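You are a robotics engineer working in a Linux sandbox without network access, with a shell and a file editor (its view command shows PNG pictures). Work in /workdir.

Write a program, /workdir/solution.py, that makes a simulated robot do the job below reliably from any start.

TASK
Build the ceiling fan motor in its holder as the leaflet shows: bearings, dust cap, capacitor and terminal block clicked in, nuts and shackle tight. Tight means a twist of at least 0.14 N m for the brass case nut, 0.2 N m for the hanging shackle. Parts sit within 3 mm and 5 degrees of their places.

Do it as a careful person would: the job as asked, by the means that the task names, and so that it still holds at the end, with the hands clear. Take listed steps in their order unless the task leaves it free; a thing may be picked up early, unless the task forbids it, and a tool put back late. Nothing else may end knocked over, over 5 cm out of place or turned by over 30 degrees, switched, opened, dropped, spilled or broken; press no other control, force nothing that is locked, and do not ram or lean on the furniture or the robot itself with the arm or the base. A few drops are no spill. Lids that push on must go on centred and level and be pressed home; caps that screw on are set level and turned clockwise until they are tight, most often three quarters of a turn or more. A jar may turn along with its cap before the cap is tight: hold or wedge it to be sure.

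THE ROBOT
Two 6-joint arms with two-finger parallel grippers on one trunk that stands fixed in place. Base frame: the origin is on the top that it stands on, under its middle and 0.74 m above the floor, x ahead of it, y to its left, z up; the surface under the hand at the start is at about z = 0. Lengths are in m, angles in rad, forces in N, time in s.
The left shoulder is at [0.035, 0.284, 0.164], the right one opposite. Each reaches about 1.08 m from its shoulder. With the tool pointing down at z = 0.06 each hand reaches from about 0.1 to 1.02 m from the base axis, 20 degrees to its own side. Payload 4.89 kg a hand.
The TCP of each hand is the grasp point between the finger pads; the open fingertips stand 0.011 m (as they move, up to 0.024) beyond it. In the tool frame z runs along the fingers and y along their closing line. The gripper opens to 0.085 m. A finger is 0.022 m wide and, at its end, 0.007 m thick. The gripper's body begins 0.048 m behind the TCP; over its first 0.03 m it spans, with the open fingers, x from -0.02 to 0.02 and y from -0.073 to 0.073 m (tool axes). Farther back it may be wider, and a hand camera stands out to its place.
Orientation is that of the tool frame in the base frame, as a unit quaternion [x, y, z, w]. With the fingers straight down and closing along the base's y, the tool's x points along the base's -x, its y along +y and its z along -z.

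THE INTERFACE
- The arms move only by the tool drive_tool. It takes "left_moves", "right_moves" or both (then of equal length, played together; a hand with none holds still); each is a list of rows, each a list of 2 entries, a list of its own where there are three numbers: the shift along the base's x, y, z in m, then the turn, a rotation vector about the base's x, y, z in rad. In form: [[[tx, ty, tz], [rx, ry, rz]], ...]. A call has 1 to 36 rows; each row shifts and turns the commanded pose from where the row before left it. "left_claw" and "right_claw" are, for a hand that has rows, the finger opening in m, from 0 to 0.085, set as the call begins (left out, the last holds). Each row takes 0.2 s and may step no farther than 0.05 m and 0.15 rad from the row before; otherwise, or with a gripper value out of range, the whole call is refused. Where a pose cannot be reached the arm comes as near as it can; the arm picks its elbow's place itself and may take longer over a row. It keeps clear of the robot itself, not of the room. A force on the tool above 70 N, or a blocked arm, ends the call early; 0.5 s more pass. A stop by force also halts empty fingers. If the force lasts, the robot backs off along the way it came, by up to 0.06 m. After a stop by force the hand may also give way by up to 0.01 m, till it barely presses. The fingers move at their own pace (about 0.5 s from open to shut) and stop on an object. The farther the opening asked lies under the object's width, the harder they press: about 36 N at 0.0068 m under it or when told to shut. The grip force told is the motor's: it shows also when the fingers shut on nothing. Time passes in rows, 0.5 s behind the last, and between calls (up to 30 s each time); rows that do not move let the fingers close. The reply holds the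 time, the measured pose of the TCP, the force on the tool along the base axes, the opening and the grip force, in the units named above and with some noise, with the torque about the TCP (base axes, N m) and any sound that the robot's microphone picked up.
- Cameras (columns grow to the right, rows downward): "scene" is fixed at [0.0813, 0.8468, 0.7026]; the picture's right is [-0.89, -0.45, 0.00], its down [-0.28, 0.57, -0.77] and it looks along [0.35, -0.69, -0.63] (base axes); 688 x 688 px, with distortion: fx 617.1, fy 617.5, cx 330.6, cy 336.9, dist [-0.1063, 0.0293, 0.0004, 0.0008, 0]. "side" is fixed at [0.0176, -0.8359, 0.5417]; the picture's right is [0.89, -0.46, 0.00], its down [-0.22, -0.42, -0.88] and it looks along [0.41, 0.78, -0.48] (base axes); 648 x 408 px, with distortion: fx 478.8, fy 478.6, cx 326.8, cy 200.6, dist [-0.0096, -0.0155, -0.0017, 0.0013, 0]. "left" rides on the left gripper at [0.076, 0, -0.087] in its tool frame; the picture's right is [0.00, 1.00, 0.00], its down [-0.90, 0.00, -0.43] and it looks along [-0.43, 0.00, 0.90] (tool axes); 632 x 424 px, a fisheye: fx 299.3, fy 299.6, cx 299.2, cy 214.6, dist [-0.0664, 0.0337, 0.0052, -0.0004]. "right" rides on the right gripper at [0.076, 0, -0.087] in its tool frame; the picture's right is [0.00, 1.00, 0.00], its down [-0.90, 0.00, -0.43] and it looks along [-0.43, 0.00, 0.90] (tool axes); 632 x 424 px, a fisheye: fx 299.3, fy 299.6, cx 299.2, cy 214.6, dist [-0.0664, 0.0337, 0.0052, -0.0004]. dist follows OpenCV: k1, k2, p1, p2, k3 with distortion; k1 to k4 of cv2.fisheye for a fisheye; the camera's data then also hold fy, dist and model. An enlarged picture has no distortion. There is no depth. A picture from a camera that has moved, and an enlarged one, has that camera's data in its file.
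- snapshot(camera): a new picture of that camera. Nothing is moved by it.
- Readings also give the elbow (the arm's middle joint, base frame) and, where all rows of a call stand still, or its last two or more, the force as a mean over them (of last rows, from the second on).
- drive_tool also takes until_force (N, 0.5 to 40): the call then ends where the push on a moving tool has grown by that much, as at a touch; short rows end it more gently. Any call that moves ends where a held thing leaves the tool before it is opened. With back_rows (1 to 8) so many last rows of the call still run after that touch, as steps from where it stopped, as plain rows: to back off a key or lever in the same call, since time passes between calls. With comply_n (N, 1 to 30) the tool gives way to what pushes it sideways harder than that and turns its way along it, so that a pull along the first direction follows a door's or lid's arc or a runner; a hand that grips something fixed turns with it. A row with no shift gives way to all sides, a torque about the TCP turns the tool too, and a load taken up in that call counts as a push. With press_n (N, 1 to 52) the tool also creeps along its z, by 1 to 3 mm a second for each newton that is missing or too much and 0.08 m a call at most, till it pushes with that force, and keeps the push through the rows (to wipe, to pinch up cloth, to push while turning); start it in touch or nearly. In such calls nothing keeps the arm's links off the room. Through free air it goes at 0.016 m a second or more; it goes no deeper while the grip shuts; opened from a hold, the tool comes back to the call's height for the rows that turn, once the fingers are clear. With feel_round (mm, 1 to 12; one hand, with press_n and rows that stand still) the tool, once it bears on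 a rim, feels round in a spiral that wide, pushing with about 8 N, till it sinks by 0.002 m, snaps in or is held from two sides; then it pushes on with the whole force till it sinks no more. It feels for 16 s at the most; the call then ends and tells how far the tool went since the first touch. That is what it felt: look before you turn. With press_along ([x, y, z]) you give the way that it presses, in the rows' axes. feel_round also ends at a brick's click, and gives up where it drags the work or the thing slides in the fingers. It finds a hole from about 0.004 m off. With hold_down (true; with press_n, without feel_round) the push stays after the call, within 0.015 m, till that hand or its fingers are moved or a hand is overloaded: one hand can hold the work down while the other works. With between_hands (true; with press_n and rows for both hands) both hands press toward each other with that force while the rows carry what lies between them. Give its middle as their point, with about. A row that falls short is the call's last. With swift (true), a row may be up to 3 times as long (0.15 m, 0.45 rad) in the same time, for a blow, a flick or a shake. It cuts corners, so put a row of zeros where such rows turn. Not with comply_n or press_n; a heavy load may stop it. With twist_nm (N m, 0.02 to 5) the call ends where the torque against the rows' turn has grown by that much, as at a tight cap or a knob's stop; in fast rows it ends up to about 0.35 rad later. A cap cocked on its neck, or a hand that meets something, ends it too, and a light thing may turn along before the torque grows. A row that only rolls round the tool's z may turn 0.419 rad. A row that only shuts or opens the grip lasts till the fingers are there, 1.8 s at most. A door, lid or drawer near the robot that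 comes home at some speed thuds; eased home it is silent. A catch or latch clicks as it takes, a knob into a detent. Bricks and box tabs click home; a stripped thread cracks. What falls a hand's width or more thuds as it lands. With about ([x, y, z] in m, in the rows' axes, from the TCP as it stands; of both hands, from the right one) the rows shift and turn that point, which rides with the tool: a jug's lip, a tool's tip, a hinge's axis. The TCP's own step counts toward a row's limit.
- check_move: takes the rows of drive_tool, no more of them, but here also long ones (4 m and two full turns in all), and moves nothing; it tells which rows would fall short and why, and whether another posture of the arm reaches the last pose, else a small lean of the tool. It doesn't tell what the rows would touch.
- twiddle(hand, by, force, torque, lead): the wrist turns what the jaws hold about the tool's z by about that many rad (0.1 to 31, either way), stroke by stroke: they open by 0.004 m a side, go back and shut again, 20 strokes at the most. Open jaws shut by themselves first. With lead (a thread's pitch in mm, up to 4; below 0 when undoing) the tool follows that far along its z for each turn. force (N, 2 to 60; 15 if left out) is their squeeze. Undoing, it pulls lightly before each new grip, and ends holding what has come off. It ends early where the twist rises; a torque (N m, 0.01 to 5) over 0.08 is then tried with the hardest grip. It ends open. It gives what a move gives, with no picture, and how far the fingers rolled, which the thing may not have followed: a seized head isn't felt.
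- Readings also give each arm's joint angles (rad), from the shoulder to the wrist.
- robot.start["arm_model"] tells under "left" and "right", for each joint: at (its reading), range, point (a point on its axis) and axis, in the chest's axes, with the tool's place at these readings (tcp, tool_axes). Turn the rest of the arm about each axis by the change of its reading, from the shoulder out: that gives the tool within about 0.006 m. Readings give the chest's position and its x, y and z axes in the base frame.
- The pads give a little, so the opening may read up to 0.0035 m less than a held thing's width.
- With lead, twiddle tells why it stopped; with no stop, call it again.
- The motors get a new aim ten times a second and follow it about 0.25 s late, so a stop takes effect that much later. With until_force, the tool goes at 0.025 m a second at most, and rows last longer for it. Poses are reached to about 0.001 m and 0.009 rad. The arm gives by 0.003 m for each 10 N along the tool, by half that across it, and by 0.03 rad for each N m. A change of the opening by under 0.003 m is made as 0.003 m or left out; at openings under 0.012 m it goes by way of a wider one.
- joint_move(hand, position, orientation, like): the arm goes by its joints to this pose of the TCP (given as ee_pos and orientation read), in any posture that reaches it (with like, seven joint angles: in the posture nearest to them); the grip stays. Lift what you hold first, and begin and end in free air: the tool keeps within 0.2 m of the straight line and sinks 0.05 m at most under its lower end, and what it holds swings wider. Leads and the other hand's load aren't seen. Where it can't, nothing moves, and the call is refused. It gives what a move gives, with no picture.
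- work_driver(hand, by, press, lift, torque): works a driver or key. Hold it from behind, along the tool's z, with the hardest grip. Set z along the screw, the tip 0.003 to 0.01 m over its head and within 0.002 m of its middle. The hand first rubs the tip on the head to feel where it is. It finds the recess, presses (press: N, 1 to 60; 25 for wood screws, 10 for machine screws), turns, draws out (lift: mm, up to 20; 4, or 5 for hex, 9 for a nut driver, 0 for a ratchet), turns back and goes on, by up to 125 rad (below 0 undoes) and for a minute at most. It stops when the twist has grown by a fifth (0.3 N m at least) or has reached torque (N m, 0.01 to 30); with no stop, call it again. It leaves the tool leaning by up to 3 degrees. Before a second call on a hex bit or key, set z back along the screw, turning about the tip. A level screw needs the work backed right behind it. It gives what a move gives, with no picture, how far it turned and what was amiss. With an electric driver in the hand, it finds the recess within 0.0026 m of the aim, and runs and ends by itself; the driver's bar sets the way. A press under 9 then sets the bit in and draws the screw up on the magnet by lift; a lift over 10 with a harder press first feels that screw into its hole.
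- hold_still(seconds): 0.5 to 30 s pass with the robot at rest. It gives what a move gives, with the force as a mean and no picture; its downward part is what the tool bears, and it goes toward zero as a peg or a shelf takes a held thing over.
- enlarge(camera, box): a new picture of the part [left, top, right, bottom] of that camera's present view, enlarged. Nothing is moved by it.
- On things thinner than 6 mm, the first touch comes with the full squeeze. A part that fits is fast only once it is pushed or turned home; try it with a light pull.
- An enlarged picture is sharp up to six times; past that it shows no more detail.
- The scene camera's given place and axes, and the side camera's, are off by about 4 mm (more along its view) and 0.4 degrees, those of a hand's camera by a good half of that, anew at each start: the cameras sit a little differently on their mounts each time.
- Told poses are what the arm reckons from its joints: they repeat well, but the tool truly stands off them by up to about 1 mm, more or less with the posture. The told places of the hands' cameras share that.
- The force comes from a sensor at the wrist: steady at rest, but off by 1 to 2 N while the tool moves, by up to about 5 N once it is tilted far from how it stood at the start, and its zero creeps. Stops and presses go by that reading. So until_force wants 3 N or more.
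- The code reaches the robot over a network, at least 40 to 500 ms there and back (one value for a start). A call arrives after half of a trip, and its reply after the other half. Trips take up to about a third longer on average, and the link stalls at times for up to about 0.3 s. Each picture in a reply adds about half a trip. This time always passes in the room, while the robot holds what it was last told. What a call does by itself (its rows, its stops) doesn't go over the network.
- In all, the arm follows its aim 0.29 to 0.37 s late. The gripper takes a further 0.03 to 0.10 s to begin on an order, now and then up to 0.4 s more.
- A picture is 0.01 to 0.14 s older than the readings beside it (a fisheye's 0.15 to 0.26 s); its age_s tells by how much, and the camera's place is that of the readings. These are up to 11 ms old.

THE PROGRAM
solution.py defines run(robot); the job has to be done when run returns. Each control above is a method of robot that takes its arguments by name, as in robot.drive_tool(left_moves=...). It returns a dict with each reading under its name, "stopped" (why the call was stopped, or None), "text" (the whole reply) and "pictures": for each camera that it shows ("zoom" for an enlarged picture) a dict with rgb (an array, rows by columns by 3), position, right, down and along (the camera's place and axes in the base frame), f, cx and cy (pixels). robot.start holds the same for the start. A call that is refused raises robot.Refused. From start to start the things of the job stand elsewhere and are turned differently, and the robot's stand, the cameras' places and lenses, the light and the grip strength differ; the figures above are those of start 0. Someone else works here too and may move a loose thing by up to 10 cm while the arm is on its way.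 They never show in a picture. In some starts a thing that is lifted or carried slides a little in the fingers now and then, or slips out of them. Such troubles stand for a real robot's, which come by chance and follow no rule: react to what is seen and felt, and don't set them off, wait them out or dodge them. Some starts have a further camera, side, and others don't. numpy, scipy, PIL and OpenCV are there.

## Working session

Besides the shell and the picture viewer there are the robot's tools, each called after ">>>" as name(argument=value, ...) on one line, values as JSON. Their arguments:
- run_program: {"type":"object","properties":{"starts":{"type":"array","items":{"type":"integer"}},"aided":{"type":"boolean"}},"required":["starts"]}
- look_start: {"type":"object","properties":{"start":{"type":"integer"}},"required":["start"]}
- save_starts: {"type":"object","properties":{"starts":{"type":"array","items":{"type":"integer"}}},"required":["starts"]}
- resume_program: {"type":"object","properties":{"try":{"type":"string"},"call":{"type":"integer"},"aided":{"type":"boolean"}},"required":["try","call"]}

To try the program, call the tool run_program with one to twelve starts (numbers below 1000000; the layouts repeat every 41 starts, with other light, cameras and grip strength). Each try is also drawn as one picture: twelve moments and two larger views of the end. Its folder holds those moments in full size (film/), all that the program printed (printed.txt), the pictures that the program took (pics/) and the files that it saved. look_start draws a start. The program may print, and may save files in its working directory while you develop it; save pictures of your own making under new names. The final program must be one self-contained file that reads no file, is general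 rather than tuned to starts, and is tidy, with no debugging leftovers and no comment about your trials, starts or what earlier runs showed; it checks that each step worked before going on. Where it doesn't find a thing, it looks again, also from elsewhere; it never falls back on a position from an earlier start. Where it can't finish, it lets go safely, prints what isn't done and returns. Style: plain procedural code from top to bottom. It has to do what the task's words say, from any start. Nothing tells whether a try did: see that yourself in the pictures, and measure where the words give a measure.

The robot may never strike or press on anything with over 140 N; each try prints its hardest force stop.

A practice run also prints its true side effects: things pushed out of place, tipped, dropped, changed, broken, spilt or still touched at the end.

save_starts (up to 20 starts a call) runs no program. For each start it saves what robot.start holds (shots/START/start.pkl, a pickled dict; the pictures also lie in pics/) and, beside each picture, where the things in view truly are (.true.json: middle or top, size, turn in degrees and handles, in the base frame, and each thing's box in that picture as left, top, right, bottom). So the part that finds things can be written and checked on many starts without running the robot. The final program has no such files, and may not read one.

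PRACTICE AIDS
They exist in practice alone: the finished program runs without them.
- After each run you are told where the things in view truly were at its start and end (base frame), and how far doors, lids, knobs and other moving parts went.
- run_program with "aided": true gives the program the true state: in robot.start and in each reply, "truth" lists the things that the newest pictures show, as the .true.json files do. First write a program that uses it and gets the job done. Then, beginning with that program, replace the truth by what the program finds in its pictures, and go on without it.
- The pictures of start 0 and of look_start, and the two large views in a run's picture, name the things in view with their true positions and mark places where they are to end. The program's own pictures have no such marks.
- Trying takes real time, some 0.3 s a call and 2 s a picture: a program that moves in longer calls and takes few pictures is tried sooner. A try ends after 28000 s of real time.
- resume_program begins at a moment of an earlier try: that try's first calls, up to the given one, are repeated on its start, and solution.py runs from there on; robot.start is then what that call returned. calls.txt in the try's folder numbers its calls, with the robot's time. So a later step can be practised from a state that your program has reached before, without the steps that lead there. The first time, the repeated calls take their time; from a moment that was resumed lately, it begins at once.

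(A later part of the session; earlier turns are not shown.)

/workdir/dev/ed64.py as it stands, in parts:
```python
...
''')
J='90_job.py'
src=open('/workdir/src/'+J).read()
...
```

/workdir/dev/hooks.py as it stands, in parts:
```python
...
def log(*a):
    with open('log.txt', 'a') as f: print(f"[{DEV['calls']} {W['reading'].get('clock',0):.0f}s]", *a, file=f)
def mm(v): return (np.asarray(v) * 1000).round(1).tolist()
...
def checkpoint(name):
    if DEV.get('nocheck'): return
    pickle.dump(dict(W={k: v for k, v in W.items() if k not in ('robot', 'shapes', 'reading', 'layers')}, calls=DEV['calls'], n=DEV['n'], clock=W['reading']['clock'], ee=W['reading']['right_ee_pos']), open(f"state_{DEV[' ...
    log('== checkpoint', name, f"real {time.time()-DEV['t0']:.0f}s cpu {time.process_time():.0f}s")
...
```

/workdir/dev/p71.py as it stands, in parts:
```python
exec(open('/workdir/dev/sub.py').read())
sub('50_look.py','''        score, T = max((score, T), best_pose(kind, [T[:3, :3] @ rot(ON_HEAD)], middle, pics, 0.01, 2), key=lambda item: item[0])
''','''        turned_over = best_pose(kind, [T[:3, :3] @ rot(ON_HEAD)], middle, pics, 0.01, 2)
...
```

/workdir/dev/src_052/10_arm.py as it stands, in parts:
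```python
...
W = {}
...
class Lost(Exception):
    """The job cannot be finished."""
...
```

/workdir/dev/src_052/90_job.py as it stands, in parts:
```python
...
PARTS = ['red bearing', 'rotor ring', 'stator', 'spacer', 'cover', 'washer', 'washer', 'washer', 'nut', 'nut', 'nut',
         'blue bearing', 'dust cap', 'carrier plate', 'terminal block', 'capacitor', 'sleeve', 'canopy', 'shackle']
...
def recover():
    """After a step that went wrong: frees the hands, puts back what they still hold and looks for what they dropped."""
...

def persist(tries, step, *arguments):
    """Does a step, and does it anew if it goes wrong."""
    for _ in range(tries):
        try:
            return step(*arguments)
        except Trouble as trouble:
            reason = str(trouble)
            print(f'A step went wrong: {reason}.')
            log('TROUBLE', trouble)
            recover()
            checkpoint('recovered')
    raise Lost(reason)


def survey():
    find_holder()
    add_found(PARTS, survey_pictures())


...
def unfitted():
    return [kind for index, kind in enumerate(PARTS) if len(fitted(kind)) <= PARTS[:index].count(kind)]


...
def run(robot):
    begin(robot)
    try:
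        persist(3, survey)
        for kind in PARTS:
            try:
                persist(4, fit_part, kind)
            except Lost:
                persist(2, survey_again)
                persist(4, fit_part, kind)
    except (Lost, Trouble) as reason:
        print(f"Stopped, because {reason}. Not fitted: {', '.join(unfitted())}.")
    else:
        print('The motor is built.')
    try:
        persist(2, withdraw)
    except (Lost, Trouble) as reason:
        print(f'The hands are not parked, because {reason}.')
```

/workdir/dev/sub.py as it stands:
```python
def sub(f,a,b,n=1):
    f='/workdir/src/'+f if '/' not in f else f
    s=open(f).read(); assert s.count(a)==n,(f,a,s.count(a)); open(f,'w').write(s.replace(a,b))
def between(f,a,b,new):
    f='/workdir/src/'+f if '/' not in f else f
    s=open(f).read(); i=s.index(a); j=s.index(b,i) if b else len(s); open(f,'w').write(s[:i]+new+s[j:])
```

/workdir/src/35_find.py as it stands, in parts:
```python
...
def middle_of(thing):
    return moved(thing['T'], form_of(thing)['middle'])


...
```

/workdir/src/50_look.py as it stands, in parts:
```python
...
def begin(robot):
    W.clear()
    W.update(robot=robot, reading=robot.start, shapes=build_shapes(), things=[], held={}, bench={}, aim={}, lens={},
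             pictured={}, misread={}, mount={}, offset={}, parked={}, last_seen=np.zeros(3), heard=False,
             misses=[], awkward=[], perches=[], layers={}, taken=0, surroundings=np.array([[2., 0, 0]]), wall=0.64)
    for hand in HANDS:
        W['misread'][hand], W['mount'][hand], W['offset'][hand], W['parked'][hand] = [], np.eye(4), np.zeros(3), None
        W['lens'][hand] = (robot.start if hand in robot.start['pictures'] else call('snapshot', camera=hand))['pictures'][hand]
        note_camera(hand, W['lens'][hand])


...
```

```bash
cd /workdir; cat dev/go.py; cat build.sh; (N=200 timeout 500 python3 dev/sim.py 0-11 2>&1 | tail -30)
```

```text
KINDNAME = {'bright rotor ring': 'rotor ring', 'rewound stator': 'stator', 'brass spacer': 'spacer', 'small copper-brown cover': 'cover', 'case washer': 'washer', 'blue carrier plate': 'carrier plate', 'black rubber sleeve': 'sleeve', 'copper-brown canopy': 'canopy', 'red-sealed bearing': 'red bearing', 'brass case nut': 'nut', 'blue-sealed bearing': 'blue bearing', 'steel dust cap': 'dust cap', 'white can capacitor': 'capacitor', 'terminal block': 'terminal block', 'hanging shackle': 'shackle'}
def true_off(thing):
    c = [np.array(t.get('middle', t.get('centre'))) - middle_of(thing) for t in DEV['last'].get('truth', DEV.get('truths', [])) if KINDNAME.get(t['name']) == thing['kind']]
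    return 'true-est ' + str(mm(min(c, key=norm))) if c else ''
_call2 = call
def call(name, **a):
    r = _call2(name, **a)
    if r.get('truth'): DEV['truths'] = r['truth']
    return r
_inspect, _measure = inspect, measure
def inspect(thing):
    k, m = thing['kind'], middle_of(thing); ok = _inspect(thing)
    log('inspect', k, '->', thing['kind'] if ok else 'NOT THERE', f"p{DEV['n'] - 1:03d}", round(thing['score'], 2), mm(middle_of(thing)), 'moved', round(1000 * norm(middle_of(thing) - m), 1), 'tilt', deg(tilt_of(thing['T'])), true_off(thing))
    return ok
def measure(thing, pics, rises=(0,)):
    s = _measure(thing, pics, rises)
    if true_off(thing): log('   ', true_off(thing))
    return s
def guarded(step):
    def f(*a):
        try: return step(*a)
        except (Trouble, Lost): raise
        except Exception:
            log('BUG', traceback.format_exc()); raise Trouble('bug')
    return f
def run(robot):
    try:
        if robot.start['clock'] > 5: restore(robot)
        else:
            begin(robot); persist(3, guarded(survey))
            log('things', [(t['kind'], round(t.get('score', 0), 2), mm(middle_of(t))) for t in W['things']])
            log('survey lacks', [k for i, k in enumerate(PARTS) if sum(t['kind'] == k for t in W['things']) <= PARTS[:i].count(k)])
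            checkpoint('survey')
        DEV['lenient'] = LENIENT
        for kind in unfitted():
            if kind == DEV.get('upto'): break
            try:
                try: persist(3, guarded(fit_part), kind)
                except Lost:
                    persist(2, guarded(survey_again)); log('things', [(t['kind'], round(t.get('score', 0), 2), mm(middle_of(t))) for t in W['things'] if t.get('loose')])
                    persist(2, guarded(fit_part), kind)
                checkpoint(kind.split()[0])
            except (Lost, Trouble) as e:
                log('GAVE UP', kind, e)
                if kind in ('stator', 'cover', 'carrier plate', 'canopy'): break
        log('unfitted', unfitted())
        persist(2, withdraw); log('END')
    except Exception:
        log('FATAL', traceback.format_exc())
LENIENT = True
#!/bin/bash
# build.sh            -> final solution.py ; build.sh dev/x.py -> dev build with hooks and that file appended
cd /workdir
if [ -z "$1" ]; then cat src/*.py | grep -vE "^\s*(log|checkpoint)\(" > solution.py; else cat src/*.py dev/hooks.py "$@" > solution.py; fi
python3 -m py_compile solution.py && wc -l solution.py
The nut is fitted, tight at 0.25 N m.
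The blue bearing is fitted.
The dust cap is fitted.
The carrier plate is fitted.
The terminal block is fitted.
The capacitor is fitted.
The sleeve is fitted.
The canopy is fitted.
The shackle is fitted, tight at 0.30 N m.
10 [314.3, -21.6] 34s/5 rlrrlrrrrrlrrlrlrrr mv:spa,nut,cap,sha 
The red bearing is fitted.
The rotor ring is fitted.
The stator is fitted.
The spacer is fitted.
The cover is fitted.
The washer is fitted.
The washer is fitted.
The washer is fitted.
The nut is fitted, tight at 0.25 N m.
The nut is fitted, tight at 0.25 N m.
The nut is fitted, tight at 0.25 N m.
The blue bearing is fitted.
The dust cap is fitted.
The carrier plate is fitted.
The terminal block is fitted.
The capacitor is fitted.
The sleeve is fitted.
The canopy is fitted.
The shackle is fitted, tight at 0.30 N m.
11 [367.5, -15.6] 33s/6 rlrrlrrrrrrrrlrlrlr mv:nut,blu,cap,sha 
```

```bash
cd /workdir; cat > dev/p72.py <<'E'
exec(open('/workdir/dev/sub.py').read())
between('90_job.py','def persist(','def survey():','''def persist(tries, step, *arguments):
    """Does a step, and does it anew if it goes wrong, or if its pictures give nothing to reckon with."""
    for _ in range(tries):
        try:
            if W['upset']:
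                recover()
                checkpoint('recovered')
            W['upset'] = False
            return step(*arguments)
        except (Trouble, ValueError, IndexError) as trouble:
            reason, W['upset'] = str(trouble), True
            print(f'A step went wrong: {reason}.')
            log('TROUBLE', trouble, '' if isinstance(trouble, Trouble) else 'BUG ' + traceback.format_exc())
    raise Lost(reason)


''')
sub('90_job.py','''    except (Lost, Trouble) as reason:
        print(f"Stopped''','''    except Lost as reason:
        print(f"Stopped''')
sub('90_job.py','''    except (Lost, Trouble) as reason:
        print(f'The hands''','''    except Lost as reason:
        print(f'The hands''')
sub('90_job.py','persist(2, withdraw)','persist(3, withdraw)')
sub('50_look.py','heard=False,\n','heard=False, upset=False,\n')
E
python3 dev/p72.py; python3 - <<'E'
s=open('/workdir/dev/go.py').read()
s=s[:s.index('def guarded')]+'''_survey, _fit_part, _run, _again = survey, fit_part, run, survey_again
def survey():
    _survey()
    log('things', [(t['kind'], round(t.get('score', 0), 2), mm(middle_of(t))) for t in W['things']])
    log('survey lacks', [k for i, k in enumerate(PARTS) if sum(t['kind'] == k for t in W['things']) <= PARTS[:i].count(k)])
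    checkpoint('survey')
def survey_again():
    _again(); log('things', [(t['kind'], round(t.get('score', 0), 2), mm(middle_of(t))) for t in W['things'] if t.get('loose')])
def fit_part(kind):
    _fit_part(kind); checkpoint(kind.split()[0])
def run(robot):
    try: _run(robot); log('unfitted', unfitted())
    except Exception: log('FATAL', traceback.format_exc())
'''
open('/workdir/dev/go2.py','w').write(s)
E
cat dev/hooks.py | head -70; (N=200 timeout 500 python3 dev/sim.py 0-5 2>&1 | grep -v "is fitted"); ./build.sh dev/go2.py
```

```text
# ======== dev hooks
import glob, pickle, time, os, sys, traceback, json
DEV = dict(n=0, calls=0, t0=time.time(), pics=[])
def log(*a):
    with open('log.txt', 'a') as f: print(f"[{DEV['calls']} {W['reading'].get('clock',0):.0f}s]", *a, file=f)
def mm(v): return (np.asarray(v) * 1000).round(1).tolist()
def deg(v): return np.degrees(v).round(1).tolist()
_call, _photo = call, photo
def call(name, **a):
    DEV['calls'] += 1
    r = _call(name, **a)
    DEV['last'] = r
    if r.get('stopped') and 'as much as was asked' not in r['stopped'] or name in ('twiddle',) or any(k in a for k in ('press_n',)) or 'thud' in r['text'] or 'sound' in r['text'] or 'heard' in r['text']:
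        h = 'left' if 'left_moves' in a or a.get('hand') == 'left' else 'right'
        log('  ', name, {k: v for k, v in a.items() if 'moves' not in k}, '->', [l[:170] for l in r['text'].split('\n') if not l.startswith(('left_', 'right_', 'chest', 'clock', 'left joints', 'right joints'))],
            mm(r[h + '_ee_pos']), 'F', r[h + '_ft_force'], 'M', r[h + '_torque'], 'w', r[h + '_width'])
    if 'truth' in r:
        for t in r['truth']: DEV.setdefault('truth', {})[t['name']] = t
    return r
def photo(hand, point, size):
    aim = W['aim'][hand]; pic = _photo(hand, point, size); open('track.txt', 'a').write(f"{DEV['n'] + 1} {hand} {mm(tool(hand)[:3, 3] - aim[:3, 3])} {mm(rotvec(tool(hand)[:3, :3] @ aim[:3, :3].T))}\n"); DEV['n'] += 1; pic['name'] = n = f"p{DEV['n']:03d}"
    cv2.imwrite(n + '.jpg', pic['rgb'][:, :, ::-1], [cv2.IMWRITE_JPEG_QUALITY, 97])
    pickle.dump(dict({k: v for k, v in pic.items() if k not in ('rgb', 'layers')}, tool=tool(hand), width=opening(hand), bench=dict(W['bench']), call=DEV['calls']), open(n + '.pkl', 'wb'))
    return pic
def checkpoint(name):
    if DEV.get('nocheck'): return
    pickle.dump(dict(W={k: v for k, v in W.items() if k not in ('robot', 'shapes', 'reading', 'layers')}, calls=DEV['calls'], n=DEV['n'], clock=W['reading']['clock'], ee=W['reading']['right_ee_pos']), open(f"state_{DEV['calls']:04d}_{name}.pkl", 'wb'))
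    log('== checkpoint', name, f"real {time.time()-DEV['t0']:.0f}s cpu {time.process_time():.0f}s")
def restore(robot, f=None):
    if f is None:
        for f in sorted(glob.glob('/workdir/runs/*_start' + os.getcwd().split('_start')[-1] + '/state_*.pkl'))[::-1]:
            s = pickle.load(open(f, 'rb'))
            if abs(s.get('clock', -9) - robot.start['clock']) < 2.5 and norm(np.array(s['ee']) - robot.start['right_ee_pos']) < 0.002: break
        else: raise SystemExit('no checkpoint at clock %s' % robot.start['clock'])
    s = pickle.load(open(f, 'rb')); W.clear(); W.update(s['W'], robot=robot, reading=robot.start, shapes=build_shapes()); DEV.update(calls=s['calls'], n=s['n'])
    W['layers'] = {}; W.setdefault('awkward', []); W.setdefault('perches', []); W.setdefault('taken', 0); W['pictured'] = {}; W.setdefault('heard', False); W.setdefault('misread', {'right': [np.array([-.0008, .0006, -.0002])], 'left': [np.array([.0007, .0001, .0002])]})
_roll = roll
def roll(hand, T, start, end, step, claw, **options):
    stopped = _roll(hand, T, start, end, step, claw, **options)
    if 'twist_nm' in options and DEV.get('truths') and DEV.get('nutlog'):
        DEV['rolled'] = DEV.get('rolled', 0) + (end - start)
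        if options['twist_nm'] > 0.2 or stopped or twist_on(hand) > 0.05:
            DEV['calls'] += 1
            r = W['robot'].snapshot(camera=hand)
            nuts = [t for t in r.get('truth', []) if 'nut' in t['name'] and norm(np.array(t['centre'][:2]) - T[:2, 3]) < 0.01]
            if nuts: log('nutyaw', nuts[0]['yaw'], nuts[0]['centre'][2], round(twist_on(hand), 2), round(np.degrees(heading(tool(hand)[:3, 0])), 1), bool(stopped))
    return stopped
DEV['nutlog'] = False
0 [365.0, 29.3] 0s/0  mv: Traceback (most recent call last):
  File "/workdir/dev/sim.py", line 89, in simulate
    persist(2,survey)
    ~~~~~~~^^^^^^^^^^
  File "/workdir/src/90_job.py", line 161, in persist
    if W['upset'
1 [366.2, -24.1] 0s/0  mv: Traceback (most recent call last):
  File "/workdir/dev/sim.py", line 89, in simulate
    persist(2,survey)
    ~~~~~~~^^^^^^^^^^
  File "/workdir/src/90_job.py", line 161, in persist
    if W['upset'
2 [368.5, -19.2] 0s/0  mv: Traceback (most recent call last):
  File "/workdir/dev/sim.py", line 89, in simulate
    persist(2,survey)
    ~~~~~~~^^^^^^^^^^
  File "/workdir/src/90_job.py", line 161, in persist
    if W['upset'
3 [367.4, -19.9] 0s/0  mv: Traceback (most recent call last):
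  File "/workdir/dev/sim.py", line 89, in simulate
    persist(2,survey)
    ~~~~~~~^^^^^^^^^^
  File "/workdir/src/90_job.py", line 161, in persist
    if W['upset'
4 [313.8, -71.2] 0s/0  mv: Traceback (most recent call last):
  File "/workdir/dev/sim.py", line 89, in simulate
    persist(2,survey)
    ~~~~~~~^^^^^^^^^^
  File "/workdir/src/90_job.py", line 161, in persist
    if W['upset'
5 [364.8, -119.5] 0s/0  mv: Traceback (most recent call last):
  File "/workdir/dev/sim.py", line 89, in simulate
    persist(2,survey)
    ~~~~~~~^^^^^^^^^^
  File "/workdir/src/90_job.py", line 161, in persist
    if W['upset'
2669 solution.py
```

```bash
cd /workdir; sed -i "s/^    persist(2,survey)/    W['upset']=False; persist(2,survey)/; s/^        persist(2,survey)/        W['upset']=False; persist(2,survey)/" dev/sim.py; grep -n "persist(2,survey)" dev/sim.py; (N=200 timeout 550 python3 dev/sim.py 0-7 2>&1 | grep -v "is fitted")
```

```text
89:        W['upset']=False; persist(2,survey)
0 [365.0, 29.3] 30s/6 rlrrlrrrrrrrrlrlrlr mv:red,nut,ter,sha 
1 [366.2, -24.1] 28s/4 rlrrlrrrlrrrrrrlrlr mv:red,spa,nut,sha 
2 [368.5, -19.2] 28s/5 rlrrlrrrllrrrlrlrrr mv:nut,sha 
A step went wrong: the fingers have no room at the nut.
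A step went wrong: the fingers have no room at the nut.
A step went wrong: the fingers have no room at the nut.
A step went wrong: the fingers have no room at the nut.
3 [367.4, -19.9] 25s/5 rlrrlrrrrrrrlrlrlr mv:nut,sha !nut:the fingers have no room at the nut | !nut:the fingers have no room at the nut | GAVEUP nut
4 [313.8, -71.2] 30s/6 rlrrlrrrrrrrrlrlrlr mv:nut,cap,sha 
5 [364.8, -119.5] 30s/5 rlrrlrrrrrrrrlrlrrr mv:nut,sha 
6 [315.2, -119.0] 28s/4 rlrrrrrrrrrrrlrrrrr mv:red,nut,cap,sha 
7 [363.2, -19.3] 27s/4 rllrlrrrrlrrrlrlrrr mv:spa,nut,sha 
```

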